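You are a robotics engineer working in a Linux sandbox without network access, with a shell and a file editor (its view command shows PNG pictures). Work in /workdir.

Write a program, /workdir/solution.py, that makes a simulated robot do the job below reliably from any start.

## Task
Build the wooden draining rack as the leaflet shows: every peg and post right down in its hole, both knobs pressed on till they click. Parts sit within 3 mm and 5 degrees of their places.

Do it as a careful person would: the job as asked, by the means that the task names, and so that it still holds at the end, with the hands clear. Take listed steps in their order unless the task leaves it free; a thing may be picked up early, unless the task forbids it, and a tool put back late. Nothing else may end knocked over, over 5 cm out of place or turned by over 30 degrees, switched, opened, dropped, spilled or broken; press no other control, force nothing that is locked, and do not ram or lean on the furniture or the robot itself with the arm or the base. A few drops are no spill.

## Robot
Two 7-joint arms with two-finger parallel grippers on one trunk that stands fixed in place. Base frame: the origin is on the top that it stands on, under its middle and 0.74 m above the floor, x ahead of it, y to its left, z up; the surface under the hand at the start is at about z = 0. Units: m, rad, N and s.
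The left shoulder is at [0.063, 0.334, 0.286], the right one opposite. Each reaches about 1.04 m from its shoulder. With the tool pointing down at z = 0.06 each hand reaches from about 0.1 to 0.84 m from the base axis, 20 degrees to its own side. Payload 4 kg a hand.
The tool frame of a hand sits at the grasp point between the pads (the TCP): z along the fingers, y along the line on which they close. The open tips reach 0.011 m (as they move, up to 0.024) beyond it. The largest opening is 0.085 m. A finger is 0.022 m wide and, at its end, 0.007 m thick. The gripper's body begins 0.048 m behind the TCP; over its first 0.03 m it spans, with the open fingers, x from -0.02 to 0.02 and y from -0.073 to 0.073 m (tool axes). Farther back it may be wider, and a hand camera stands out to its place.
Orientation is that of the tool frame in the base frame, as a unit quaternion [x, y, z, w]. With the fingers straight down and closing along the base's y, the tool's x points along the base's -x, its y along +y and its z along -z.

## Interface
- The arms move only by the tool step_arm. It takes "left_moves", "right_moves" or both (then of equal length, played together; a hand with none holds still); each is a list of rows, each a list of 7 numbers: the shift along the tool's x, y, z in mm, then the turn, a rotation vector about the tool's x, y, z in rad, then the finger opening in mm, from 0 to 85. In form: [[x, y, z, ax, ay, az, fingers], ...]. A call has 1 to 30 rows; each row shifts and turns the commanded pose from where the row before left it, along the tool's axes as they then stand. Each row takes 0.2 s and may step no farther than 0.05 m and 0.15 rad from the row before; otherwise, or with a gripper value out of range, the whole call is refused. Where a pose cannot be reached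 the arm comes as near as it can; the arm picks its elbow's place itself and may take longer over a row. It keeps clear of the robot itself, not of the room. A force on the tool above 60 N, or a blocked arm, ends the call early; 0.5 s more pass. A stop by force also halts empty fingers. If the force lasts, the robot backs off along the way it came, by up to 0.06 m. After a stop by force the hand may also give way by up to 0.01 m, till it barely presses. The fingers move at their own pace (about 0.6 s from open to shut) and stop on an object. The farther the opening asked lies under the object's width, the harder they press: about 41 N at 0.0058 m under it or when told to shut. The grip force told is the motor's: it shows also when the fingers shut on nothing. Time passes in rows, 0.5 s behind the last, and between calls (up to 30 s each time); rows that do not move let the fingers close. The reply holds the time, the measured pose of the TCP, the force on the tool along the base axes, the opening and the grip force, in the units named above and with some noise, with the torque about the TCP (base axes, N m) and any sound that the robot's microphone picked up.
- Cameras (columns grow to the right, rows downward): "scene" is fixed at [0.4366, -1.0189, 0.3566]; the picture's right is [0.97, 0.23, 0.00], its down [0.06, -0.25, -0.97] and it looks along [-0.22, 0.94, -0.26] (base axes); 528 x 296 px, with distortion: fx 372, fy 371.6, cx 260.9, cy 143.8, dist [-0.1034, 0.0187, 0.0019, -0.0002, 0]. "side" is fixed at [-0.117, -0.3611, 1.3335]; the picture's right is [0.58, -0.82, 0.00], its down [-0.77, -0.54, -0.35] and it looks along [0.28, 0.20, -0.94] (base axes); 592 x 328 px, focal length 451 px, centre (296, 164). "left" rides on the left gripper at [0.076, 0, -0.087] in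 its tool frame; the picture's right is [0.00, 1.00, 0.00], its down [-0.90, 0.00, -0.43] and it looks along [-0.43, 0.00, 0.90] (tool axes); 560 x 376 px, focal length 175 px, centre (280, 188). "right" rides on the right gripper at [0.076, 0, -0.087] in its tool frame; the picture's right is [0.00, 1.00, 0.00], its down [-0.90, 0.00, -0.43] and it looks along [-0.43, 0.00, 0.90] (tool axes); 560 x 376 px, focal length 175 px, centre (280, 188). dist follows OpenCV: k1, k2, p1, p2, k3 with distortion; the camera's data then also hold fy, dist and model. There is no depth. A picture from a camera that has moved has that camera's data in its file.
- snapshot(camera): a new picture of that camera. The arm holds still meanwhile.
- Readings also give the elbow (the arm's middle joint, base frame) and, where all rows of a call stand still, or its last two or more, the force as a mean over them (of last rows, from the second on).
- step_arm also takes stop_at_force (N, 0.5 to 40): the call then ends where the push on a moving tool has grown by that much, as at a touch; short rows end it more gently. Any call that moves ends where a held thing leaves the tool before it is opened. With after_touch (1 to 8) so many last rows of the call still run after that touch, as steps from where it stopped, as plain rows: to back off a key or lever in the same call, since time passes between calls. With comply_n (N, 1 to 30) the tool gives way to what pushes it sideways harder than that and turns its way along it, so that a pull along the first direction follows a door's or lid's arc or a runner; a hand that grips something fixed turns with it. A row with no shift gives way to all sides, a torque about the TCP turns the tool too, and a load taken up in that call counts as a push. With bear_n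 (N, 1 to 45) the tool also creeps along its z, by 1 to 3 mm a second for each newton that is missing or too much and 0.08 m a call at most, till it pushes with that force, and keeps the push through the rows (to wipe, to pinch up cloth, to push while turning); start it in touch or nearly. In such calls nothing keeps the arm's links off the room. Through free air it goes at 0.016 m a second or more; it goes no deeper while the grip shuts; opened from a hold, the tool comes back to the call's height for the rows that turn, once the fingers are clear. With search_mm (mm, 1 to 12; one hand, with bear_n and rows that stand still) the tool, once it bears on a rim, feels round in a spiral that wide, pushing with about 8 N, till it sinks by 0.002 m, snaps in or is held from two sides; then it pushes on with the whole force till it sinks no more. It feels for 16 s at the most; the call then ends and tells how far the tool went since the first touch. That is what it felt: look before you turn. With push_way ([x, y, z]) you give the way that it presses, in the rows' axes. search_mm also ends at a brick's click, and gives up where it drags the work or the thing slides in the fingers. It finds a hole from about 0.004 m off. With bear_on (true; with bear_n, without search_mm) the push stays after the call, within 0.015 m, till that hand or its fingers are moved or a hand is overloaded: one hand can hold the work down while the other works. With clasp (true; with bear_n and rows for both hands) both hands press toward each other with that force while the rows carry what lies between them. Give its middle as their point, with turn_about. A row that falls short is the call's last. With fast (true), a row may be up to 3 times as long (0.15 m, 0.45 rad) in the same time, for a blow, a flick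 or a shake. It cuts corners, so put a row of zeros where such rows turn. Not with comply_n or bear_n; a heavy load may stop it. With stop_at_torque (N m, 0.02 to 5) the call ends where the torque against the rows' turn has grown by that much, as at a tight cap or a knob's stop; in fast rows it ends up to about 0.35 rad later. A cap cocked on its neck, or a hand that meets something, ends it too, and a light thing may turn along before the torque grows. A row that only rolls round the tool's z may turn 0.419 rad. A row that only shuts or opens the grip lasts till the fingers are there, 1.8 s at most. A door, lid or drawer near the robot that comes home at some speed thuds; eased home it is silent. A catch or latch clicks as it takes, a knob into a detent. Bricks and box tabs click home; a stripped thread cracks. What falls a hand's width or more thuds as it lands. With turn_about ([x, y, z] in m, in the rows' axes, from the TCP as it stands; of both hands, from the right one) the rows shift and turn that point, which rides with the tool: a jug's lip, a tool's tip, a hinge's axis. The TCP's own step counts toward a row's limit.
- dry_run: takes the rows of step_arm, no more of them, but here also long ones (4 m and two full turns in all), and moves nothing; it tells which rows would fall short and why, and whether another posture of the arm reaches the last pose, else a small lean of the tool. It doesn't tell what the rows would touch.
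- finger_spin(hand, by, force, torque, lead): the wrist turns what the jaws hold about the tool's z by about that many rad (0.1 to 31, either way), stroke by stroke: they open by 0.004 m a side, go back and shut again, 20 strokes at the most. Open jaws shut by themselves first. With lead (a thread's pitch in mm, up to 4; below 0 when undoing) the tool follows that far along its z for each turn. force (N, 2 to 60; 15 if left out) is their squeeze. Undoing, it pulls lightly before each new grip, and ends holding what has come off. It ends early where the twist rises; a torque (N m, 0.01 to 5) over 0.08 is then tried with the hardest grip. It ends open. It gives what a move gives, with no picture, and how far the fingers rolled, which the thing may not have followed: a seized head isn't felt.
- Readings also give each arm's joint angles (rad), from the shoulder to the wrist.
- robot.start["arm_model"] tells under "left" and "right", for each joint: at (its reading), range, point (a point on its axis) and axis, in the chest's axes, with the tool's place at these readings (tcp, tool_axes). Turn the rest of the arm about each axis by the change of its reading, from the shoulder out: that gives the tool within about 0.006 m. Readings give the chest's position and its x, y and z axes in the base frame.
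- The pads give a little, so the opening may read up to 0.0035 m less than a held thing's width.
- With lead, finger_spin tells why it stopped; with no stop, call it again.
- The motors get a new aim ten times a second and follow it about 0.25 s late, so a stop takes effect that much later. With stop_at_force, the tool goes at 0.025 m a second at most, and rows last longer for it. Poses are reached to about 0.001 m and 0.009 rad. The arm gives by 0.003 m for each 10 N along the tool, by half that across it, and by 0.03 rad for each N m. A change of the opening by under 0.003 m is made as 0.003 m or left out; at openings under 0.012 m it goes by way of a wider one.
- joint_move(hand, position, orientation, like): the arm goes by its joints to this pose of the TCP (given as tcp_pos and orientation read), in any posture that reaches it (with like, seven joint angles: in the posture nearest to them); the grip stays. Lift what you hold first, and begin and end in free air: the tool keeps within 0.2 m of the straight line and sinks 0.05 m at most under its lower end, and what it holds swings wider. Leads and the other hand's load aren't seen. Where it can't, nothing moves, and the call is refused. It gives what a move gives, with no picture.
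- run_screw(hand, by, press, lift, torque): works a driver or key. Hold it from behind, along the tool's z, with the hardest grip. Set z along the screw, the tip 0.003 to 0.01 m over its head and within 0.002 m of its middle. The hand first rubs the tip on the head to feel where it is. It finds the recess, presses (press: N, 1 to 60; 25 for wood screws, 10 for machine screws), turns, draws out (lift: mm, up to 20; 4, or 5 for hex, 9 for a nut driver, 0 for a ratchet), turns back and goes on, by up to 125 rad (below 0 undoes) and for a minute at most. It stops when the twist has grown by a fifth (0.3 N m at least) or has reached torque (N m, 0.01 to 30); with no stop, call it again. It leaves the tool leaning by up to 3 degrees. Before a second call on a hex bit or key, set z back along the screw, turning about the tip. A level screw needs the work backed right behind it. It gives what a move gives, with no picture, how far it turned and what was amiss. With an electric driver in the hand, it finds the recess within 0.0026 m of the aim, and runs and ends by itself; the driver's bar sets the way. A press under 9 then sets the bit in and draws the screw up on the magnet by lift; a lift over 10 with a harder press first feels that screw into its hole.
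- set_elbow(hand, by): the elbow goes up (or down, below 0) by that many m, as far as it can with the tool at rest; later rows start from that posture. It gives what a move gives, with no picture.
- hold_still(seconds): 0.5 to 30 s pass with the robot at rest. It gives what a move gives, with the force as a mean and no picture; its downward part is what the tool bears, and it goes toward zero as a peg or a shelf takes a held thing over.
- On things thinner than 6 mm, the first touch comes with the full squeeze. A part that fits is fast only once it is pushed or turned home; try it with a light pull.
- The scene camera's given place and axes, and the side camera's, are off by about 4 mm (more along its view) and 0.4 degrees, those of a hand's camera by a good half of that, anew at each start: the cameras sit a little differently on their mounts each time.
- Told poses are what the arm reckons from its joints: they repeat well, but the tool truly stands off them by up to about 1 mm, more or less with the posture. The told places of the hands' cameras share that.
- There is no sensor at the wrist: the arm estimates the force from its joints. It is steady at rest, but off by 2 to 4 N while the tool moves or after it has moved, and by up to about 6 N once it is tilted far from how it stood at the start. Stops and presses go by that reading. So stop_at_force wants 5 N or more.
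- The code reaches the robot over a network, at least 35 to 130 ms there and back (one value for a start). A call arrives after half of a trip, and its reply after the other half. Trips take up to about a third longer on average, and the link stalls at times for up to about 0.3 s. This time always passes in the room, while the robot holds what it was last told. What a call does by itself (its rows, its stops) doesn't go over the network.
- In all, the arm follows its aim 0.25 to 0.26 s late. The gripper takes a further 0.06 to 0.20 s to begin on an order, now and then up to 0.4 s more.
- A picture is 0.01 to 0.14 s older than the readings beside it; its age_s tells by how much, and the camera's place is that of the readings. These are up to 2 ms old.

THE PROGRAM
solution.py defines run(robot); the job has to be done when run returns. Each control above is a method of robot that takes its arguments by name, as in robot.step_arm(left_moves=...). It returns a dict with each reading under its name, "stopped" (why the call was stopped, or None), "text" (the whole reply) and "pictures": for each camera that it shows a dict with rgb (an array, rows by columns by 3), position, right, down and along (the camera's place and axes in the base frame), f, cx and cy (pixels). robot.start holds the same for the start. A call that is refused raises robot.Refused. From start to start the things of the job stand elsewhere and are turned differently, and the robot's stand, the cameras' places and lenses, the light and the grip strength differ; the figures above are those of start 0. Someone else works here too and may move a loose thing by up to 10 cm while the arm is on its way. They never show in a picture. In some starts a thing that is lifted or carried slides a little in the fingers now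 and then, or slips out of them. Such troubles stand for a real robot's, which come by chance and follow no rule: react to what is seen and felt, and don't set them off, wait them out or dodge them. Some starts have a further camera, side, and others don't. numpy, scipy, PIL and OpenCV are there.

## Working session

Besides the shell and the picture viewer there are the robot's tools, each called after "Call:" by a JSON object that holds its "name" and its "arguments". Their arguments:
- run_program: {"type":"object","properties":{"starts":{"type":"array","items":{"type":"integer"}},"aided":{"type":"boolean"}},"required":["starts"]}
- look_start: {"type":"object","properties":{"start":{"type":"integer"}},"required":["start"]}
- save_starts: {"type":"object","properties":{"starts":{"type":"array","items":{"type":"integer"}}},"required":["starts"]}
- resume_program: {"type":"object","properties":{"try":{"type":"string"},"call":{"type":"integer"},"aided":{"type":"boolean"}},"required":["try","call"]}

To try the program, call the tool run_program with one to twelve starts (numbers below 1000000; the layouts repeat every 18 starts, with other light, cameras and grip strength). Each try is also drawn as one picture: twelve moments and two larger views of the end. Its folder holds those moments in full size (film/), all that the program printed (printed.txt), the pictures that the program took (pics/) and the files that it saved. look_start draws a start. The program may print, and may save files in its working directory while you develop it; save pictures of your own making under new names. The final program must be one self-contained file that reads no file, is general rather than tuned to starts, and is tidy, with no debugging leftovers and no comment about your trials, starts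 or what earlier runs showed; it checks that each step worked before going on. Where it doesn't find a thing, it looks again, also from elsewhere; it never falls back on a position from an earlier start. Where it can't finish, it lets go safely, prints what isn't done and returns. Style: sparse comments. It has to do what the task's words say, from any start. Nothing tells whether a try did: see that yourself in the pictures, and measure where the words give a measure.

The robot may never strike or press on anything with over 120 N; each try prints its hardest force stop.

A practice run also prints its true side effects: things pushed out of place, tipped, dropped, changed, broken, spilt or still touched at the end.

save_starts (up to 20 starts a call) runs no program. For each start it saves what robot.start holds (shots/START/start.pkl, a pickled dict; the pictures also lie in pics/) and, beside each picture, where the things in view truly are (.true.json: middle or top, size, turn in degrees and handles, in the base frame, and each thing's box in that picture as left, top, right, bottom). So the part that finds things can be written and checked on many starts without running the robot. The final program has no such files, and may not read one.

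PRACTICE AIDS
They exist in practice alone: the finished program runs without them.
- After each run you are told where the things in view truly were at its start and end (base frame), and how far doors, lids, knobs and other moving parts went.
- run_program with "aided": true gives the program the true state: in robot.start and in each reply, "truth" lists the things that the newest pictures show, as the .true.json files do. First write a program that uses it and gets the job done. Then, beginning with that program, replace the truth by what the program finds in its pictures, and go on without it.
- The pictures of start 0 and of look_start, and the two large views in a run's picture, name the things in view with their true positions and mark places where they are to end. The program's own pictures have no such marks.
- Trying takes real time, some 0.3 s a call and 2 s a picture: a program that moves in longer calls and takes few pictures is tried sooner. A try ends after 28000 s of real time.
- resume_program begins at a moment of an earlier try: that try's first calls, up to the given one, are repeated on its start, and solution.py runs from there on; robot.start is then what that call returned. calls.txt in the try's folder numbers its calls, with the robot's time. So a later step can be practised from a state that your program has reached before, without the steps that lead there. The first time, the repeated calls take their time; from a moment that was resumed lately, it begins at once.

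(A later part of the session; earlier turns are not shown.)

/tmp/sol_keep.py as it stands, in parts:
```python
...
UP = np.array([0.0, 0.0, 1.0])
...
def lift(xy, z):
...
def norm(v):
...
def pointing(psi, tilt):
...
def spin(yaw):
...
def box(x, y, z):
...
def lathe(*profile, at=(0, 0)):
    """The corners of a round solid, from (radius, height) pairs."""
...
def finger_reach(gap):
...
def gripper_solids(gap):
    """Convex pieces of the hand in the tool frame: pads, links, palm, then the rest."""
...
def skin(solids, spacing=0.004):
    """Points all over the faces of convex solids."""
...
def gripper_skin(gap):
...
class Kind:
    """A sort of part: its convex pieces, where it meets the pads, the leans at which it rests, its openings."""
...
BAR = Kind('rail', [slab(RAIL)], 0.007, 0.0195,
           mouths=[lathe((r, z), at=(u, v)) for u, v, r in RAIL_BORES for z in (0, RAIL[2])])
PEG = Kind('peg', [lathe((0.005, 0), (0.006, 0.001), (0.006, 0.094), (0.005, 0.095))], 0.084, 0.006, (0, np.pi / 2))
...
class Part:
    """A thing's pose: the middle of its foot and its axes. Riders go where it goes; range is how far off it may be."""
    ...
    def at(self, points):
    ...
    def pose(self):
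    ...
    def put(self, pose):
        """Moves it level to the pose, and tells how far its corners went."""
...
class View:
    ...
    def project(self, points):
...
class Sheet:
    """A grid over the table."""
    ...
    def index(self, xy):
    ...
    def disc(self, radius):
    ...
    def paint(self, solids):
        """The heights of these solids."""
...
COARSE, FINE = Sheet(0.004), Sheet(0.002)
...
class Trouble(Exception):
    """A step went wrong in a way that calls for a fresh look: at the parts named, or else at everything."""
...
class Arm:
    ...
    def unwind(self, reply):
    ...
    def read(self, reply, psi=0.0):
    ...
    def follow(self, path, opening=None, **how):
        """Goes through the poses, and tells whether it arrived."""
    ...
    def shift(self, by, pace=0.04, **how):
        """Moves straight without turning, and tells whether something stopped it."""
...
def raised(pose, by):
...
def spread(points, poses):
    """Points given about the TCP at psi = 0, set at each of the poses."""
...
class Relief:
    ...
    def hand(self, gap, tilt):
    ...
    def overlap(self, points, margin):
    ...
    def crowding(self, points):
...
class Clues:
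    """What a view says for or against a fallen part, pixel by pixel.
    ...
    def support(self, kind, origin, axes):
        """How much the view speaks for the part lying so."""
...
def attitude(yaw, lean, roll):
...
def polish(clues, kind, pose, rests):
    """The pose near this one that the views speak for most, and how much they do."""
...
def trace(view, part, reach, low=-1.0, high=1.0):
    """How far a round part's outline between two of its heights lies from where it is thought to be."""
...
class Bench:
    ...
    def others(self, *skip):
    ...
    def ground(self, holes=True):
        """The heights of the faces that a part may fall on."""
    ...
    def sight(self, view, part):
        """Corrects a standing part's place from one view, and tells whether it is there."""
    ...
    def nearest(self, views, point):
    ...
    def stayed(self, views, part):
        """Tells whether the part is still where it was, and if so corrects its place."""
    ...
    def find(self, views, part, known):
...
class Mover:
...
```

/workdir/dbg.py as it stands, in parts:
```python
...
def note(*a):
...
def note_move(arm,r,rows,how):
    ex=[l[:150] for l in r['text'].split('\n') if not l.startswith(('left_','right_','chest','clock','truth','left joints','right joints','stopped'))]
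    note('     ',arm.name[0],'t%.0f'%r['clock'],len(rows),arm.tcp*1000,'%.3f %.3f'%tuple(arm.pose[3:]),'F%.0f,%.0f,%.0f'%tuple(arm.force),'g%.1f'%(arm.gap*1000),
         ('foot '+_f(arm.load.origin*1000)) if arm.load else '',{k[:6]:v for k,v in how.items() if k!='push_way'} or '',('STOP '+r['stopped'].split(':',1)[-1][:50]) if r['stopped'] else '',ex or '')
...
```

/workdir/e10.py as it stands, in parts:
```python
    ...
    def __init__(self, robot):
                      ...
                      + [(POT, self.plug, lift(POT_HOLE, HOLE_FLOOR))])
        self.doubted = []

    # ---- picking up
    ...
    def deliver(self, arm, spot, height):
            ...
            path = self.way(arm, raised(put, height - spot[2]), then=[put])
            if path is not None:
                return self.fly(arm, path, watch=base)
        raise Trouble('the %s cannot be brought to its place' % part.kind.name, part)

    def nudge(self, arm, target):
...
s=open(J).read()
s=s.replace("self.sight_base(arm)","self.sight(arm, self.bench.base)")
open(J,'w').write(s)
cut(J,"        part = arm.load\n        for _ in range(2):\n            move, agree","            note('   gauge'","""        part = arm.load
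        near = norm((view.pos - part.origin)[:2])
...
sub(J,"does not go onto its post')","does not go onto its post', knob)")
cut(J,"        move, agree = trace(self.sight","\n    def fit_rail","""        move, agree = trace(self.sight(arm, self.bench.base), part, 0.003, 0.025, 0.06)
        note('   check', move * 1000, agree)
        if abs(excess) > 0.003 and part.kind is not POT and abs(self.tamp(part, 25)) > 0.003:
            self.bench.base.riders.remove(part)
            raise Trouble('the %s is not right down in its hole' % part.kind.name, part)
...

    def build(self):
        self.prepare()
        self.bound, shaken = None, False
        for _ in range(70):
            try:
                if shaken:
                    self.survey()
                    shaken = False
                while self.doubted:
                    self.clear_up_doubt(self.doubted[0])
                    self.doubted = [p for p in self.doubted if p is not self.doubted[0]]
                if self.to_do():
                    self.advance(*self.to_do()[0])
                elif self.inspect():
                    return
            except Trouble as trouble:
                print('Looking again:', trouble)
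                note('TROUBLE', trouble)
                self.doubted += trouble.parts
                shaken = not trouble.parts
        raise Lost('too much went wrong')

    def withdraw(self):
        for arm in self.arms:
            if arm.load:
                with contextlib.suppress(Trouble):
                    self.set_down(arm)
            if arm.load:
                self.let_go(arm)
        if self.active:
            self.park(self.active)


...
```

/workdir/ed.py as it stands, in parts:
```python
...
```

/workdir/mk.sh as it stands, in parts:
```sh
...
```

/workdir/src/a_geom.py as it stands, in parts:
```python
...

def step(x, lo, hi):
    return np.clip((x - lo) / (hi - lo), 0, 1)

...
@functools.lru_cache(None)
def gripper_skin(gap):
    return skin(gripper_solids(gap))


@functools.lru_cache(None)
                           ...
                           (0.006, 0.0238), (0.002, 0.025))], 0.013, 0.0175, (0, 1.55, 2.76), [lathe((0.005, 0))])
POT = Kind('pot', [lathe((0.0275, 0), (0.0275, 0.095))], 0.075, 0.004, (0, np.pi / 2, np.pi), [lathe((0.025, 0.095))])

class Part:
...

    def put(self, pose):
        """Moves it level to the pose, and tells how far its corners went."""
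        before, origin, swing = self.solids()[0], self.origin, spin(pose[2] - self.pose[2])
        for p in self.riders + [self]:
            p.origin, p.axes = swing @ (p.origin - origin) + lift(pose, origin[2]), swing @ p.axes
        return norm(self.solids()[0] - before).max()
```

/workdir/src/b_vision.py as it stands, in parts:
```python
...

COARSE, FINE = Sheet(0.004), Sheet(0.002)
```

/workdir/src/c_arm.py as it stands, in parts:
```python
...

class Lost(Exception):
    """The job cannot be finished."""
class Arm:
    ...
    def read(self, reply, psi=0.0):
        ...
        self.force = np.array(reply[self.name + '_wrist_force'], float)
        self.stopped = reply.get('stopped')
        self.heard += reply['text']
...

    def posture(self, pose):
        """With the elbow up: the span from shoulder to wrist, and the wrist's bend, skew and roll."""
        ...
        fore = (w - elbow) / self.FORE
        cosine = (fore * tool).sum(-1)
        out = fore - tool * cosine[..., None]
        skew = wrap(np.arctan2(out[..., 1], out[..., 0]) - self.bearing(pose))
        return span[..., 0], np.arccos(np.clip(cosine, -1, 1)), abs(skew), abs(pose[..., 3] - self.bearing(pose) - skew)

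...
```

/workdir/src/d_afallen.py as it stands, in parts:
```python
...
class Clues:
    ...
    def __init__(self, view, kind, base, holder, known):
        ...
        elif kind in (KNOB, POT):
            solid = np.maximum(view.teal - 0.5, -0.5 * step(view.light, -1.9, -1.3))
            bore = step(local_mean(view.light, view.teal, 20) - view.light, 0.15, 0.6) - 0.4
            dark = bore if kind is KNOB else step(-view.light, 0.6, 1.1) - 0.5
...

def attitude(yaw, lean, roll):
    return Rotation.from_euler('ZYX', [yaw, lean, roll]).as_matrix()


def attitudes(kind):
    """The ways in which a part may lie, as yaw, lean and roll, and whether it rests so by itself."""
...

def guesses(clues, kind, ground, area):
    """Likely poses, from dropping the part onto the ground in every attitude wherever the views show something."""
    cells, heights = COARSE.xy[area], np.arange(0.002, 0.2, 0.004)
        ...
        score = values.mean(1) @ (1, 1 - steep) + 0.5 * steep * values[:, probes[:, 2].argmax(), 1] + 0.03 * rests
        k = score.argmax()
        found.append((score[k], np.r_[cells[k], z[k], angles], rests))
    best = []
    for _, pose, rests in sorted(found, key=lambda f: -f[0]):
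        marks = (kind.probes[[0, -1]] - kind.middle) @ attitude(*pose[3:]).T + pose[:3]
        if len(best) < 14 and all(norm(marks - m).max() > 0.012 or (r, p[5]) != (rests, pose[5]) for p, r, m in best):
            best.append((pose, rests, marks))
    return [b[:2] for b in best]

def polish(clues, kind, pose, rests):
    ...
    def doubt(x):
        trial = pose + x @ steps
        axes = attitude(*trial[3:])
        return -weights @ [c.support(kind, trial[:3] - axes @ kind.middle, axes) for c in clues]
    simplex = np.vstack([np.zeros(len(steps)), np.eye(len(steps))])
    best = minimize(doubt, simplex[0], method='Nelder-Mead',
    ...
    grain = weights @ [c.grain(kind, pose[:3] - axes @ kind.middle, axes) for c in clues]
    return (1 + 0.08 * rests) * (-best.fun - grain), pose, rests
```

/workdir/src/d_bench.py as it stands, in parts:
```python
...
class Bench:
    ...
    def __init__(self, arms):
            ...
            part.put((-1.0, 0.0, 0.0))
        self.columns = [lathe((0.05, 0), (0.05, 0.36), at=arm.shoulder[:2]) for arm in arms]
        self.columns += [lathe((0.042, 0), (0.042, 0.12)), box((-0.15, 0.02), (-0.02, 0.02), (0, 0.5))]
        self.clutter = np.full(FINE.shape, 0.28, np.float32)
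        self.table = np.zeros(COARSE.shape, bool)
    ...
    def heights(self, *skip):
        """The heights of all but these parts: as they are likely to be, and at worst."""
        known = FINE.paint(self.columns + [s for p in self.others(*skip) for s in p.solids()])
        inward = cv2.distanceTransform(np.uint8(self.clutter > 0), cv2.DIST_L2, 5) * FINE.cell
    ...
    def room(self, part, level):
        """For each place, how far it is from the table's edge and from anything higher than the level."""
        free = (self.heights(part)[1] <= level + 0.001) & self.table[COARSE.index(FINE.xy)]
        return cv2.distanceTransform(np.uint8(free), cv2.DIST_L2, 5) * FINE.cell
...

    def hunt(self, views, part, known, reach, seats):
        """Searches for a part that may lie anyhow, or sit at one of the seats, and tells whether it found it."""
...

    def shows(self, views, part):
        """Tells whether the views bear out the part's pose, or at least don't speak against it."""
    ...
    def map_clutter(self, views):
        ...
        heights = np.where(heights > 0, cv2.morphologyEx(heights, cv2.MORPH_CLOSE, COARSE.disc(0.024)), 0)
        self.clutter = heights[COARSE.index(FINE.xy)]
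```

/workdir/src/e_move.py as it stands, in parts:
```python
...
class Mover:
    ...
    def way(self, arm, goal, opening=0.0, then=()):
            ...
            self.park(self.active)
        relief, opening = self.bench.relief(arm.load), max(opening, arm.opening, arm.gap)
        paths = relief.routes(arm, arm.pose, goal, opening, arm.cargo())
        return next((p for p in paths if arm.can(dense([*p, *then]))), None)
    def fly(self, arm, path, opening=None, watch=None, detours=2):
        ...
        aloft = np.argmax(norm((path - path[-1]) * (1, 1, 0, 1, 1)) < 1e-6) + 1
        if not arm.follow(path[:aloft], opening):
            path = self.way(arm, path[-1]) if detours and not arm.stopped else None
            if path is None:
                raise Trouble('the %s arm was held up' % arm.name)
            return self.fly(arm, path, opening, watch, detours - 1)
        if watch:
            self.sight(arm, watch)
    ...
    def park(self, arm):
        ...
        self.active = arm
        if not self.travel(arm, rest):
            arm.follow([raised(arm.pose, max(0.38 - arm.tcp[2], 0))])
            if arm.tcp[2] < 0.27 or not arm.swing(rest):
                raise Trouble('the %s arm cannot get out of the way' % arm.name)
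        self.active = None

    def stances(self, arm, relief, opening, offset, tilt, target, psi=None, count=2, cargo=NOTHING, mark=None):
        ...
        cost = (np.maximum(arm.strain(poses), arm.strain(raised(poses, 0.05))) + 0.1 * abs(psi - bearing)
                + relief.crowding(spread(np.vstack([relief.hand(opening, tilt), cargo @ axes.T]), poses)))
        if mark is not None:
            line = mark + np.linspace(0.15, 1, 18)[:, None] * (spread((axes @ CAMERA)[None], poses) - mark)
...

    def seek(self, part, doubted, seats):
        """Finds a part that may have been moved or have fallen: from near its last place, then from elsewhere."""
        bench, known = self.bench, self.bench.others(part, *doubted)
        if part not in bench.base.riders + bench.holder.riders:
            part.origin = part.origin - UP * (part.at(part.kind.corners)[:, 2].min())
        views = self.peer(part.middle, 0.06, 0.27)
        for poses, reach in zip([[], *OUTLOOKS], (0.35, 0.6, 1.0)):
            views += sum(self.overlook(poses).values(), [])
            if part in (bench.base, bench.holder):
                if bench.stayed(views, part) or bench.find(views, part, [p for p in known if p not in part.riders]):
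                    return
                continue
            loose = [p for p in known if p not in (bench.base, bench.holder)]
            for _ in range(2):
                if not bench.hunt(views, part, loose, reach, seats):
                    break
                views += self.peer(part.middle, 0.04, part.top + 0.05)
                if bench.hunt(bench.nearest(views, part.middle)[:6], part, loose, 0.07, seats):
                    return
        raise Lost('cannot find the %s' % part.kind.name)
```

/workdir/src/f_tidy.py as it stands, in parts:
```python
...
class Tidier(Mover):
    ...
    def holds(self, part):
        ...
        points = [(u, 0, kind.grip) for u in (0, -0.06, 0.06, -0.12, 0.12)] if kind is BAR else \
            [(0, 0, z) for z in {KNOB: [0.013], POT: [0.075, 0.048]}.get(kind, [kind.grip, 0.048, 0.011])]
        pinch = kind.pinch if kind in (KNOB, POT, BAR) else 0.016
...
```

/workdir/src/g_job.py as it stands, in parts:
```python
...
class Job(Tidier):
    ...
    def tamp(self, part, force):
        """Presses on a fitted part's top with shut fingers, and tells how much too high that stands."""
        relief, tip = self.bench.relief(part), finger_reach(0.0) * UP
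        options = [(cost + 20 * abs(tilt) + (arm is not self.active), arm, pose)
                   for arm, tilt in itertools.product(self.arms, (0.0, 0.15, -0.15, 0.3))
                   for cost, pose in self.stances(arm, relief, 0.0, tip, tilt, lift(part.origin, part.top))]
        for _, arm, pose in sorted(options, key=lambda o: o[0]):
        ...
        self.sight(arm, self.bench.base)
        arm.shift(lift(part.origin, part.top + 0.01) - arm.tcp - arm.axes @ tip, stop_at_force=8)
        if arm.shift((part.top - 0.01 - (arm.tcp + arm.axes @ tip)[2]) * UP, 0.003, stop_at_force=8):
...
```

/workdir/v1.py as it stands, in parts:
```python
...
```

View /workdir/viz/a.png

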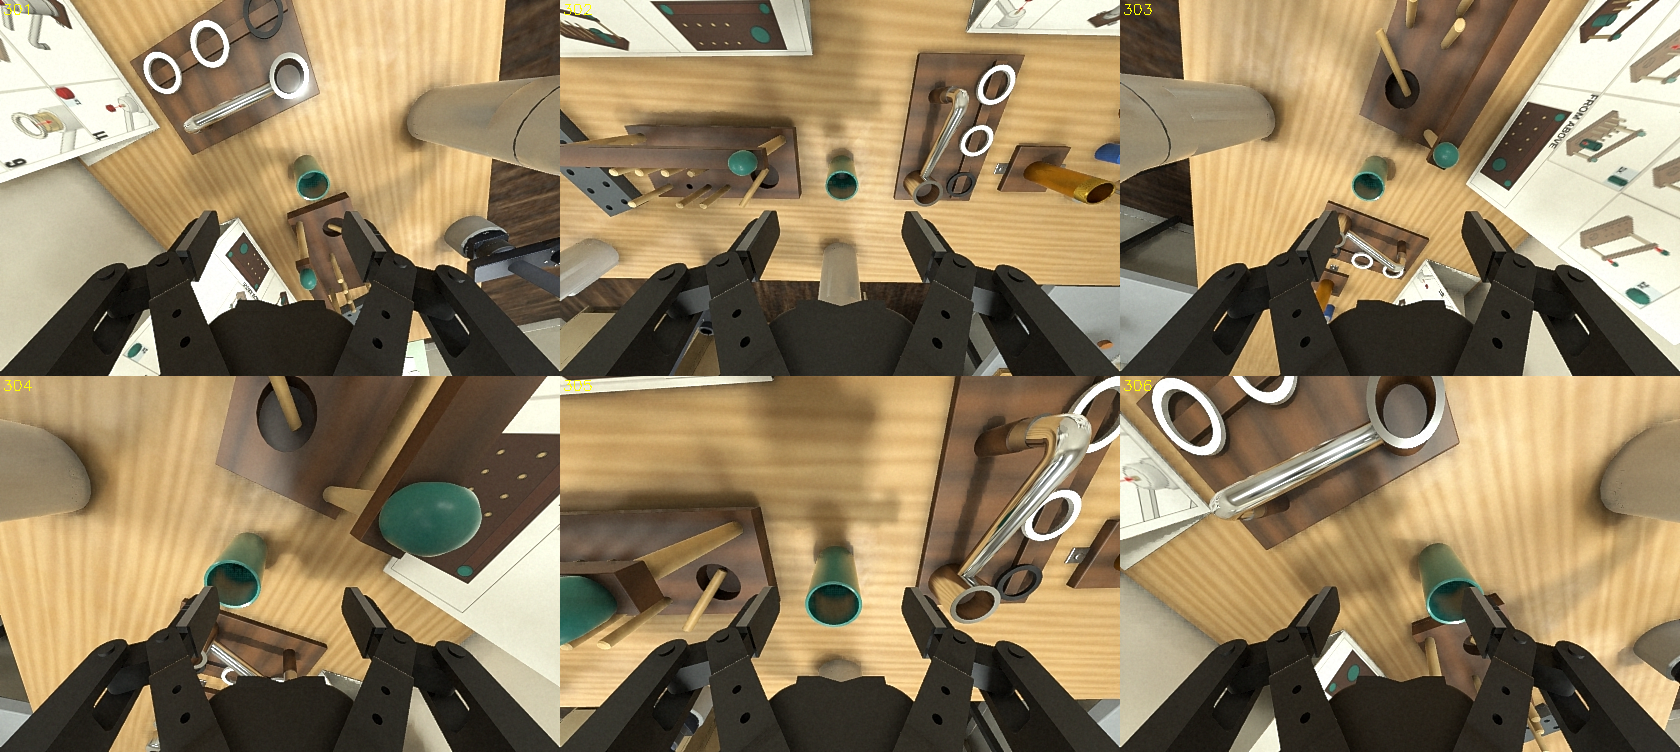

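```bash
cd /workdir && cp -r src src_old_ctx4
python3 - <<'EOF'
from ed import *
# jaw space
sub(G,"""def gripper_skin(gap):
    return skin(gripper_solids(gap))""","""def gripper_skin(gap):
    \"\"\"Points on the hand and on the space that its pads sweep as they shut.\"\"\"
    solids = gripper_solids(gap)
    return skin(solids + [np.vstack(solids[:2])])""")
sub(G,"""POT = Kind('pot',""","""COLUMN = Kind('column', [lathe((0.05, 0), (0.05, 0.36))])
MAST = Kind('mast', [lathe((0.042, 0), (0.042, 0.12)), box((-0.15, 0.02), (-0.02, 0.02), (0, 0.5))])
POT = Kind('pot',""")
s=open(G).read()
i=s.index("COLUMN = Kind"); j=s.index("POT = Kind('pot'"); k=s.index("\n",j)+1
open(G,'w').write(s[:i]+s[j:k]+s[i:j]+s[k:])
sub(G,"""    def put(self, pose):
        \"\"\"Moves it level to the pose, and tells how far its corners went.\"\"\"
        before, origin, swing = self.solids()[0], self.origin, spin(pose[2] - self.pose[2])
        for p in self.riders + [self]:
            p.origin, p.axes = swing @ (p.origin - origin) + lift(pose, origin[2]), swing @ p.axes
        return norm(self.solids()[0] - before).max()
""","""    def put(self, pose):
        \"\"\"Moves it level to the pose.\"\"\"
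        origin, swing = self.origin, spin(pose[2] - self.pose[2])
        for p in self.riders + [self]:
            p.origin, p.axes = swing @ (p.origin - origin) + lift(pose, origin[2]), swing @ p.axes

    def lay(self, pose):
        \"\"\"Gives it the place of its middle and its yaw, lean and roll.\"\"\"
        self.axes = attitude(*pose[3:])
        self.origin = pose[:3] - self.axes @ self.kind.middle
""")
sub(G,"""def step(x, lo, hi):""","""def attitude(yaw, lean, roll):
    return Rotation.from_euler('ZYX', [yaw, lean, roll]).as_matrix()


def step(x, lo, hi):""")
sub(F,"""def attitude(yaw, lean, roll):
    return Rotation.from_euler('ZYX', [yaw, lean, roll]).as_matrix()


""","")
# elbow
sub(A,"""        self.stopped = reply.get('stopped')""","""        self.elbow_height = reply[self.name + '_elbow'][2]
        self.stopped = reply.get('stopped')""")
cut(A,"    def posture(self, pose):","        cosine = ","""    def elbow(self, pose):
        \"\"\"Where the elbow is, from the shoulder, when it is up.\"\"\"
        span = norm(self.wrist(pose))[..., None]
        line = self.wrist(pose) / span
        across = UP - line * line[..., 2:]
        along = (self.UPPER ** 2 - self.FORE ** 2 + span ** 2) / (2 * span)
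        return along * line + np.sqrt(np.maximum(self.UPPER ** 2 - along ** 2, 0)) * across / norm(across)[..., None]

    def limbs(self, poses):
        \"\"\"For each pose, points on the underside of the upper arm and the forearm.\"\"\"
        elbow, wrist, t = self.elbow(poses)[:, None], self.wrist(poses)[:, None], np.linspace(0, 1, 7)[:, None]
        axis = self.shoulder + np.concatenate([elbow * (0.4 + 0.6 * t), elbow + (wrist - elbow) * t], 1)
        return np.concatenate([axis + offset for offset in box((-0.025, 0.025), (-0.025, 0.025), (-0.05,))], 1)

    def raise_elbow(self):
        if (self.shoulder + self.elbow(self.pose))[2] - self.elbow_height > 0.09:
            self.unwind(self.robot.set_elbow(hand=self.name, by=0.4))
            note('   elbow', self.name, self.elbow_height)

    def posture(self, pose):
        \"\"\"With the elbow up: the span from shoulder to wrist, and the wrist's bend, skew and roll.\"\"\"
        w, tool = self.wrist(pose), pointing(pose[..., 3], pose[..., 4])
        fore = (w - self.elbow(pose)) / self.FORE
""")
sub(A,"return span[..., 0], np.arccos","return norm(w), np.arccos")
sub(E,"""        relief, opening = self.bench.relief(arm.load), max(opening, arm.opening, arm.gap)
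""","""        arm.raise_elbow()
        relief, opening = self.bench.relief(arm.load), max(opening, arm.opening, arm.gap)
""")
sub(E,"""        if not arm.follow(path[:aloft], opening):
            path = self.way(arm, path[-1]) if detours and not arm.stopped else None
            if path is None:
                raise Trouble('the %s arm was held up' % arm.name)
            return self.fly(arm, path, opening, watch, detours - 1)
""","""        for leg in np.array_split(path[:aloft], aloft // 20 + 1):
            if not arm.follow(leg, opening):
                path = self.way(arm, path[-1]) if detours and not arm.stopped else None
                if path is None:
                    raise Trouble('the %s arm was held up' % arm.name)
                return self.fly(arm, path, opening, watch, detours - 1)
            arm.raise_elbow()
""")
sub(E,"""        if not self.travel(arm, rest):
            arm.follow([raised(arm.pose, max(0.38 - arm.tcp[2], 0))])
            if arm.tcp[2] < 0.27 or not arm.swing(rest):
                raise Trouble('the %s arm cannot get out of the way' % arm.name)
""","""        with contextlib.suppress(Trouble):
            self.travel(arm, rest)
        if norm(arm.tcp - rest[:3]) > 0.08:
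            arm.follow([raised(arm.pose, max(0.38 - arm.tcp[2], 0))])
            if arm.tcp[2] < 0.27 or not arm.swing(rest):
                raise Trouble('the %s arm cannot get out of the way' % arm.name)
""")
sub(E,"""                + relief.crowding(spread(np.vstack([relief.hand(opening, tilt), cargo @ axes.T]), poses)))""",
"""                + relief.crowding(spread(np.vstack([relief.hand(opening, tilt), cargo @ axes.T]), poses))
                + 30 * (relief.overlap(arm.limbs(poses), 0.014) > 0))""")
sub('dbg.py',"'F%.0f,%.0f,%.0f'%tuple(arm.force),","'F%.0f,%.0f,%.0f'%tuple(arm.force),'e%.0f/%.0f'%(arm.elbow_height*1000,((arm.shoulder+arm.elbow(arm.pose))[2]-arm.elbow_height)*1000),")
sub('dbg.py',"if not l.startswith(('left_',","if not l.startswith(('hardest','left_',")
EOF
grep -n "contextlib.suppress" src/*.py; grep -n "\.put(" src/*.py | grep -v "^\S*\s*\(self\.\)\?[a-z.]*put(" | head; sed -n '/def note_move/,/^_look=/p' dbg.py
```

```text
src/e_move.py:67:        with contextlib.suppress(Trouble):
src/g_job.py:354:                with contextlib.suppress(Trouble):
src/g_job.py:369:    with contextlib.suppress(Trouble, robot.Refused):
def note_move(arm,r,rows,how):
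    ex=[l[:150] for l in r['text'].split('\n') if not l.startswith(('hardest','left_','right_','chest','clock','truth','left joints','right joints','stopped'))]
    note('     ',arm.name[0],'t%.0f'%r['clock'],len(rows),arm.tcp*1000,'%.3f %.3f'%tuple(arm.pose[3:]),'F%.0f,%.0f,%.0f'%tuple(arm.force),'e%.0f/%.0f'%(arm.elbow_height*1000,((arm.shoulder+arm.elbow(arm.pose))[2]-arm.elbow_height)*1000),'g%.1f'%(arm.gap*1000),
         ('foot '+_f(arm.load.origin*1000)) if arm.load else '',{k[:6]:v for k,v in how.items() if k!='push_way'} or '',('STOP '+r['stopped'].split(':',1)[-1][:50]) if r['stopped'] else '',ex or '')
_look=Arm.look
```

```bash
cd /workdir && python3 - <<'EOF'
from ed import *
sub(A,'''class Lost(Exception):''','''class Shortfall(Trouble):
    """An arm could not follow its path, though nothing was in its way."""


class Lost(Exception):''')
sub(E,"""                path = self.way(arm, path[-1]) if detours and not arm.stopped else None
                if path is None:
                    raise Trouble('the %s arm was held up' % arm.name)
""","""                if arm.stopped:
                    raise Trouble('the %s arm met something' % arm.name)
                path = self.way(arm, path[-1]) if detours else None
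                if path is None:
                    raise Shortfall('the %s arm fell short' % arm.name)
""")
sub(E,"""        if path is not None:
            self.fly(arm, path, opening)
        return path is not None
""","""        with contextlib.suppress(Shortfall):
            if path is not None:
                self.fly(arm, path, opening)
                return True
        return False
""")
sub(E,"""        with contextlib.suppress(Trouble):
            self.travel(arm, rest)
        if norm(arm.tcp - rest[:3]) > 0.08:
""","""        if not self.travel(arm, rest):
""")
cut(E,"    def seek(self, part",None,'''    def seek(self, part, doubted, seats):
        """Finds a part that may have been moved or have fallen: from near its last place, then from elsewhere."""
        bench, known = self.bench, self.bench.others(part, *doubted)
        loose = [p for p in known if p not in (bench.base, bench.holder)]
        if part not in bench.base.riders + bench.holder.riders:
            part.origin = part.origin - UP * (part.at(part.kind.corners)[:, 2].min())
        last, checked, best = part.middle, [], (0.0, None)
        views = self.peer(last, 0.06, 0.27)
        for poses, reach in zip([[], *OUTLOOKS], (0.35, 0.6, 1.0)):
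            views += sum(self.overlook(poses).values(), [])
            if part in (bench.base, bench.holder):
                if bench.stayed(views, part) or bench.find(views, part, [p for p in known if p not in part.riders]):
                    return
                continue
            leads = bench.hunt(views, part.kind, loose, last, reach, seats)
            for score, pose in sorted(leads, key=lambda lead: -lead[0] / (1 + 3 * norm(lead[1][:3] - last)))[:3]:
                if score > 0.02 and all(norm(pose[:3] - place) > 0.03 for place in checked):
                    checked.append(pose[:3])
                    part.lay(pose)
                    views += self.peer(pose[:3], 0.04, part.top + 0.05)
                    close = bench.hunt(bench.nearest(views, pose[:3])[:6], part.kind, loose, pose[:3], 0.07, seats)
                    best = max([best] + close, key=lambda lead: lead[0])
                    if best[0] > 0.065:
                        return part.lay(best[1])
        if best[0] < 0.04:
            raise Lost('cannot find the %s' % part.kind.name)
        part.lay(best[1])
''')
sub(B,"""        self.columns = [lathe((0.05, 0), (0.05, 0.36), at=arm.shoulder[:2]) for arm in arms]
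        self.columns += [lathe((0.042, 0), (0.042, 0.12)), box((-0.15, 0.02), (-0.02, 0.02), (0, 0.5))]
""","""        self.trunk = [Part(MAST)] + [Part(COLUMN, lift(arm.shoulder, 0.0)) for arm in arms]
""")
sub(B,"FINE.paint(self.columns + [s for p in self.others(*skip) for s in p.solids()])","FINE.paint([s for p in self.trunk + self.others(*skip) for s in p.solids()])")
cut(B,"    def hunt(self","    def shows(",'''    def hunt(self, views, kind, known, centre, reach, seats):
        """The places where a part of this kind may lie anyhow, or sit at one of the seats, as scores and poses."""
        clues = [Clues(v, kind, self.base, self.holder, known + self.trunk) for v in views]
        taken = np.maximum(cv2.erode(self.clutter, FINE.disc(0.02)), FINE.paint([p.solids()[0] for p in self.trunk]))
        area = self.table & (taken[COARSE_IN_FINE] == 0) & (norm(COARSE.xy - centre[:2]) < reach)
        props = self.relief(*self.others(self.base, self.holder, *known)).maps[0.014][COARSE_IN_FINE]
        starts = guesses(clues, kind, self.ground(), props, area)
        starts += [(np.r_[seat + kind.middle, self.base.pose[2], 0, 0], True) for seat in seats]
        leads = []
        for score, pose in sorted([polish(clues, kind, *start) for start in starts], key=lambda lead: -lead[0]):
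            if all(norm(pose[:3] - other[:3]) > 0.04 for _, other in leads):
                leads.append((score, settle(kind, pose)))
        note('   hunt', kind.name, len(views), [(f[0], f[1][:3], f[1][3:5]) for f in leads[:3]])
        return leads

''')
sub(V,"COARSE, FINE = Sheet(0.004), Sheet(0.002)","COARSE, FINE = Sheet(0.004), Sheet(0.002)\nCOARSE_IN_FINE, FINE_IN_COARSE = FINE.index(COARSE.xy), COARSE.index(FINE.xy)")
sub(B,"self.table[COARSE.index(FINE.xy)]","self.table[FINE_IN_COARSE]")
sub(B,"heights[COARSE.index(FINE.xy)]","heights[FINE_IN_COARSE]")
sub(F,'''def guesses(clues, kind, ground, area):
    """Likely poses, from dropping the part onto the ground in every attitude wherever the views show something."""''',
'''def guesses(clues, kind, ground, props, area):
    """Likely poses, from dropping the part onto the ground in every attitude wherever the views show something.

    It can lean only where a prop is near.
    """''')
sub(F,"""        k = score.argmax()
        found.append((score[k], np.r_[cells[k], z[k], angles], rests))
""","""        score[~(rests | (props[ij] > z[:, None] + probes[:, 2]).any(1))] = -1
        for _ in range(2):
            k = score.argmax()
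            found.append((score[k], np.r_[cells[k], z[k], angles], rests))
            score[norm(cells - cells[k]) < 0.04] = -1
""")
sub(F,"""    for _, pose, rests in sorted(found, key=lambda f: -f[0]):
        marks = (kind.probes[[0, -1]] - kind.middle) @ attitude(*pose[3:]).T + pose[:3]
        if len(best) < 14 and all(norm(marks - m).max() > 0.012 or (r, p[5]) != (rests, pose[5]) for p, r, m in best):
            best.append((pose, rests, marks))
""","""    for score, pose, rests in sorted(found, key=lambda f: -f[0]):
        if score < 0 or len(best) == 20:
            break
        marks = (kind.probes[[0, -1]] - kind.middle) @ attitude(*pose[3:]).T + pose[:3]
        if (sum(norm(p[:3] - pose[:3]) < 0.05 for p, _, _ in best) < 9
                and all(norm(marks - m).max() > 0.012 or (r, p[5]) != (rests, pose[5]) for p, r, m in best)):
            best.append((pose, rests, marks))
""")
sub(F,"""        axes = attitude(*trial[3:])
        return -weights @ [c.support(kind, trial[:3] - axes @ kind.middle, axes) for c in clues]""",
"""        axes = attitude(*trial[3:])
        sunk = max(-trial[2] - ((kind.corners - kind.middle) @ axes[2]).min() - 0.001, 0)
        return 10 * sunk - weights @ [c.support(kind, trial[:3] - axes @ kind.middle, axes) for c in clues]""")
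sub(F,"""    return (1 + 0.08 * rests) * (-best.fun - grain), pose, rests
""",'''    return (1 + 0.08 * rests) * (-best.fun - grain), pose


def settle(kind, pose):
    """The pose in its plainest form, at rest if it nearly is."""
    pose, up = pose.copy(), attitude(*pose[3:])[:, 2]
    if kind is not BAR:
        up *= -1 if kind is PEG and up[2] < 0 else 1
        pose[3:5] = np.arctan2(up[1], up[0]), np.arctan2(norm(up[:2]), up[2])
    pose[4] = next((lean for lean in kind.rests if abs(pose[4] - lean) < 0.007 / kind.length), pose[4])
    lowest = pose[2] + ((kind.corners - kind.middle) @ attitude(*pose[3:])[2]).min()
    pose[2] -= lowest * (lowest < 0.005)
    return pose
''')
sub(F,"""            solid = np.maximum(view.teal - 0.5, -0.5 * step(view.light, -1.9, -1.3))
""","""            mirroring = step(-view.red, 0.08, 0.22) * step(view.yellow, -0.26, -0.18) * step(-view.light, 0.1, 0.3)
            solid = np.maximum(np.maximum(view.teal, mirroring * (kind is POT)) - 0.5, -0.5 * step(view.light, -1.9, -1.3))
""")
EOF
cat > t16.py <<'EOF'
from drops import *
sel=sys.argv[2:]; out=[]; prev={}; cur=None
for c in cases('runs/'+sys.argv[1]+'_*'):
    if c['d']!=cur: cur=c['d']; prev={}
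    if not c['truth']: continue
    if sel and not any(c['name'][4:].split('.')[0]==s.split('.')[0] for s in sel): continue
    old=c['d'][5:8] in('016','017')
    views=[scene(s)[1] for s in c['S']]; B=scene(c['S'][0])[0]; part=B.parts[c['part']]; kind=part.kind
    B.table=(COARSE.xy[...,0]>-0.05)&(COARSE.xy[...,0]<0.54)&(abs(COARSE.xy[...,1])<0.6); B.clutter*=0
    for i,(o,a) in prev.items(): B.parts[i].origin,B.parts[i].axes=o,a
    known=[p for p in B.parts[2:] if p is not part and p.origin[0]>-0.9]
    T=np.array(c['truth']['centre']); t0=time.time()
    R=B.hunt(views if old else views[:3],kind,known,np.array(c['at']) if old else T,0.35,[]); t1=time.time()
    C=B.hunt(B.nearest(views,T)[:6],kind,known,T,0.07,[])
    if not R or not C: print(c['name'],'none'); continue
    s,p=C[0]; A=attitude(*p[3:]); lean=np.degrees(np.arccos(np.clip(A[2,2],-1,1)))
    rank=[i for i,r in enumerate(R) if norm(r[1][:3]-T)<0.04]; far=[r[0] for r in R if norm(r[1][:3]-T)>0.04]
    err=(p[:3]-T)*1000; tl=c['truth']['tilt']; dl=min(abs(lean-tl),abs(180-lean-tl)) if kind in (PEG,BAR) else abs(lean-tl)
    bad=norm(err)>4 or dl>6
    if bad or rank[:1]!=[0] or s<0.09 or not os.environ.get('Q'): print(c['name'],kind.name,'rank',rank[:1],'%.2f'%(R[rank[0]][0] if rank else 0),'far %.2f close %.2f'%(far[0] if far else 0,s),err.round(0),'lean %.0f/%d'%(lean,tl),'z',T[2],'%.0fs'%(t1-t0),'BAD' if bad else '',flush=True)
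    part.lay(p)
    if old: prev[c['part']]=(part.origin,part.axes)
    if c['name'][4:] in sel:
        for v in B.nearest(views,T)[:6]:
            cl=Clues(v,kind,B.base,B.holder,known+B.trunk); w=100 if kind is not BAR else 200
            out.append(zoom(v,v.project(T),w,w,240/w,[part],label=c['name']))
            v.rgb=np.clip(128+250*cl.layers[...,:3]*(1,1,0.4),0,255).astype(np.uint8); out.append(zoom(v,v.project(T),w,w,240/w))
if out: mos(out,'viz/a.png',6,1)
EOF
(timeout 560 python3 t16.py 018 > /tmp/o1.txt 2>&1 &) ; Q=1 timeout 560 python3 t16.py '01[67]'; cat /tmp/o1.txt
```

```text
016_1.5 peg rank [2] 0.06 far 0.08 close 0.08 [ 62. -20. -30.] lean 0/0 z 0.078 2s BAD
016_2.2 peg rank [0] 0.11 far 0.04 close 0.13 [-1.  1.  4.] lean 0/0 z 0.072 1s BAD
016_2.4 peg rank [0] 0.11 far 0.05 close 0.11 [-1.  1.  4.] lean 0/0 z 0.072 2s BAD
016_2.7 peg rank [0] 0.15 far 0.12 close 0.15 [-3. -2. -8.] lean 90/100 z 0.014 1s BAD
016_3.2 peg rank [0] 0.08 far 0.06 close 0.08 [ 0. -0. -1.] lean 0/0 z 0.078 2s 
016_3.7 peg rank [4] -0.02 far 0.04 close 0.01 [24. -9. 50.] lean 8/90 z 0.006 2s BAD
016_4.2 peg rank [] 0.00 far 0.06 close 0.07 [2. 7. 0.] lean 90/90 z 0.006 1s BAD
016_4.3 peg rank [2] 0.03 far 0.05 close 0.05 [ 14. -12.  42.] lean 0/90 z 0.006 1s BAD
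016_4.5 peg rank [0] 0.11 far 0.07 close 0.11 [-4.  3. 17.] lean 13/12 z 0.055 2s BAD
016_4.6 peg rank [0] 0.17 far 0.07 close 0.17 [ 4. 39.  0.] lean 90/90 z 0.006 1s BAD
016_4.7 peg rank [1] 0.10 far 0.30 close 0.10 [ -3. -37.   0.] lean 90/90 z 0.006 2s BAD
016_4.8 peg rank [3] 0.04 far 0.29 close 0.04 [1. 3. 0.] lean 90/90 z 0.006 2s 
017_10.0 post rank [0] 0.11 far 0.04 close 0.11 [2. 4. 0.] lean 90/90 z 0.008 4s BAD
017_10.1 post rank [1] 0.03 far 0.03 close 0.03 [28. 37. 27.] lean 5/0 z 0.081 5s BAD
017_12.0 rail rank [] 0.00 far 0.20 close 0.01 [-24. -11.  -0.] lean 0/0 z 0.037 3s BAD
017_6.0 post rank [0] 0.05 far 0.03 close 0.05 [9. 8. 1.] lean 166/12 z 0.088 4s BAD
017_6.3 knob rank [0] 0.25 far 0.00 close 0.25 [-2. -1.  1.] lean 0/89 z 0.012 1s BAD
017_6.4 knob rank [0] 0.25 far 0.00 close 0.25 [0. 3. 1.] lean 0/88 z 0.012 1s BAD
017_7.0 rail rank [0] 0.23 far 0.08 close 0.19 [-3. -2. -3.] lean 6/166 z 0.033 3s BAD
017_8.0 rail rank [1] 0.26 far 0.28 close 0.26 [-0.  0.  0.] lean 90/90 z 0.012 4s 
017_8.2 knob rank [1] 0.14 far 0.16 close 0.14 [-1. -0. -0.] lean 0/0 z 0.013 1s 
017_9.2 knob rank [0] 0.33 far 0.00 close 0.33 [ 0. -2. -1.] lean 89/0 z 0.043 1s BAD
018_19.0 post rank [0] 0.09 far 0.01 close 0.08 [-2.  0. -0.] lean 0/0 z 0.105 4s 
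018_19.1 peg rank [0] 0.30 far 0.08 close 0.23 [-2.  3.  0.] lean 90/90 z 0.006 1s 
018_19.2 peg rank [0] 0.16 far 0.02 close 0.16 [ 1.  2. -1.] lean 0/0 z 0.048 2s 
018_19.3 peg rank [0] 0.26 far 0.08 close 0.25 [ 0.  1. -2.] lean 71/112 z 0.023 1s 
018_19.4 peg rank [0] 0.21 far 0.04 close 0.13 [-1.  1. -1.] lean 0/180 z 0.048 1s 
018_19.5 peg rank [0] 0.04 far 0.03 close 0.03 [ -0.  -1. -13.] lean 0/0 z 0.078 2s BAD
018_19.6 peg rank [0] 0.03 far 0.03 close 0.13 [ 1.  2. -1.] lean 0/0 z 0.078 2s 
018_19.7 pot rank [0] 0.57 far 0.11 close 0.58 [-1.  1. -1.] lean 0/0 z 0.048 2s 
018_19.8 pot rank [0] 0.30 far -0.21 close 0.48 [ 0.  1. -1.] lean 0/0 z 0.048 1s 
018_19.9 pot rank [0] 0.27 far 0.00 close 0.49 [ 1.  0. -1.] lean 0/0 z 0.048 1s 
018_19.10 pot rank [0] 0.25 far 0.00 close 0.33 [ 1.  1. -1.] lean 0/0 z 0.048 1s 
018_19.11 pot rank [0] 0.48 far 0.00 close 0.46 [-1.  1. -1.] lean 0/0 z 0.048 1s 
018_19.12 pot rank [0] 0.33 far 0.00 close 0.39 [-2.  1. -1.] lean 0/0 z 0.048 1s 
018_19.13 peg rank [1] 0.05 far 0.09 close 0.05 [-15.   4.  29.] lean 36/111 z 0.032 2s BAD
018_20.0 rail rank [0] 0.43 far 0.27 close 0.43 [0. 0. 0.] lean 0/0 z 0.007 4s 
018_20.1 knob rank [0] 0.37 far 0.00 close 0.38 [-3.  0. -1.] lean 89/0 z 0.023 1s BAD
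```

```bash
cd /workdir && python3 - <<'EOF'
from ed import *
sub(J,"        self.doubted = []\n","        self.doubted, self.bound = [], None\n")
sub(J,"""        \"\"\"Presses on a fitted part's top with shut fingers, and tells how much too high that stands.\"\"\"
        relief, tip = self.bench.relief(part), finger_reach(0.0) * UP
""","""        \"\"\"Presses on a fitted part's top with shut fingers, and tells how much too high that stands.\"\"\"
        relief, tip = self.bench.relief(part), finger_reach(0.0) * UP
        top = np.array([0, -0.026 * (part.kind is POT), part.kind.height])
""")
sub(J,"self.stances(arm, relief, 0.0, tip, tilt, lift(part.origin, part.top))]","self.stances(arm, relief, 0.0, tip, tilt, part.at(top))]")
sub(J,"arm.shift(lift(part.origin, part.top + 0.01) - arm.tcp","arm.shift(part.at(top) + 0.01 * UP - arm.tcp")
sub(J,"""        move, agree = trace(self.sight(arm, self.bench.base), part, 0.003, 0.025, 0.06)
        note('   check', move * 1000, agree)
        if abs(excess) > 0.003 and part.kind is not POT and abs(self.tamp(part, 25)) > 0.003:
""","""        self.sight(arm, self.bench.base)
        if abs(excess) > 0.003 and abs(self.tamp(part, 12 if part.kind is POT else 25)) > 0.003:
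""")
cut(J,"    def build(self):","    def withdraw",'''    def build(self):
        self.prepare()
        setbacks, shaken = 0, False
        for _ in range(80):
            waiting = len(self.to_do())
            try:
                if shaken:
                    self.survey()
                    self.inspect()
                    shaken = False
                while self.doubted:
                    self.clear_up_doubt(self.doubted[0])
                    self.doubted = [p for p in self.doubted if p is not self.doubted[0]]
                if self.to_do():
                    self.advance(*self.to_do()[0])
                elif self.inspect():
                    return
            except Trouble as trouble:
                print('Looking again:', trouble)
                note('TROUBLE', trouble)
                setbacks += 1
                if setbacks > 9:
                    break
                self.doubted += trouble.parts
                shaken = not trouble.parts or setbacks % 2 == 0
            if len(self.to_do()) < waiting:
                setbacks = 0
        raise Lost('too much went wrong')

''')
sub(T,"[kind.grip, 0.048, 0.011])]","[kind.grip, 0.048, 0.011, kind.height - 0.005])]")
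sub('x3.py',"SALT=0;","SALT=1;")
EOF
sh mk.sh x3.py; cat > lg.sh <<'EOF'
for d in runs/$1*; do echo "== $d"; grep -nE "${2:-DROP|SOUGHT|TROUBLE|^take|^shove|^END|leant|^swing}" $d/log.txt | cut -c1-${3:-170} | head -${4:-60}; grep -v "^Looking again" $d/printed.txt | head -12; done
EOF
```

```text
(no output)
```

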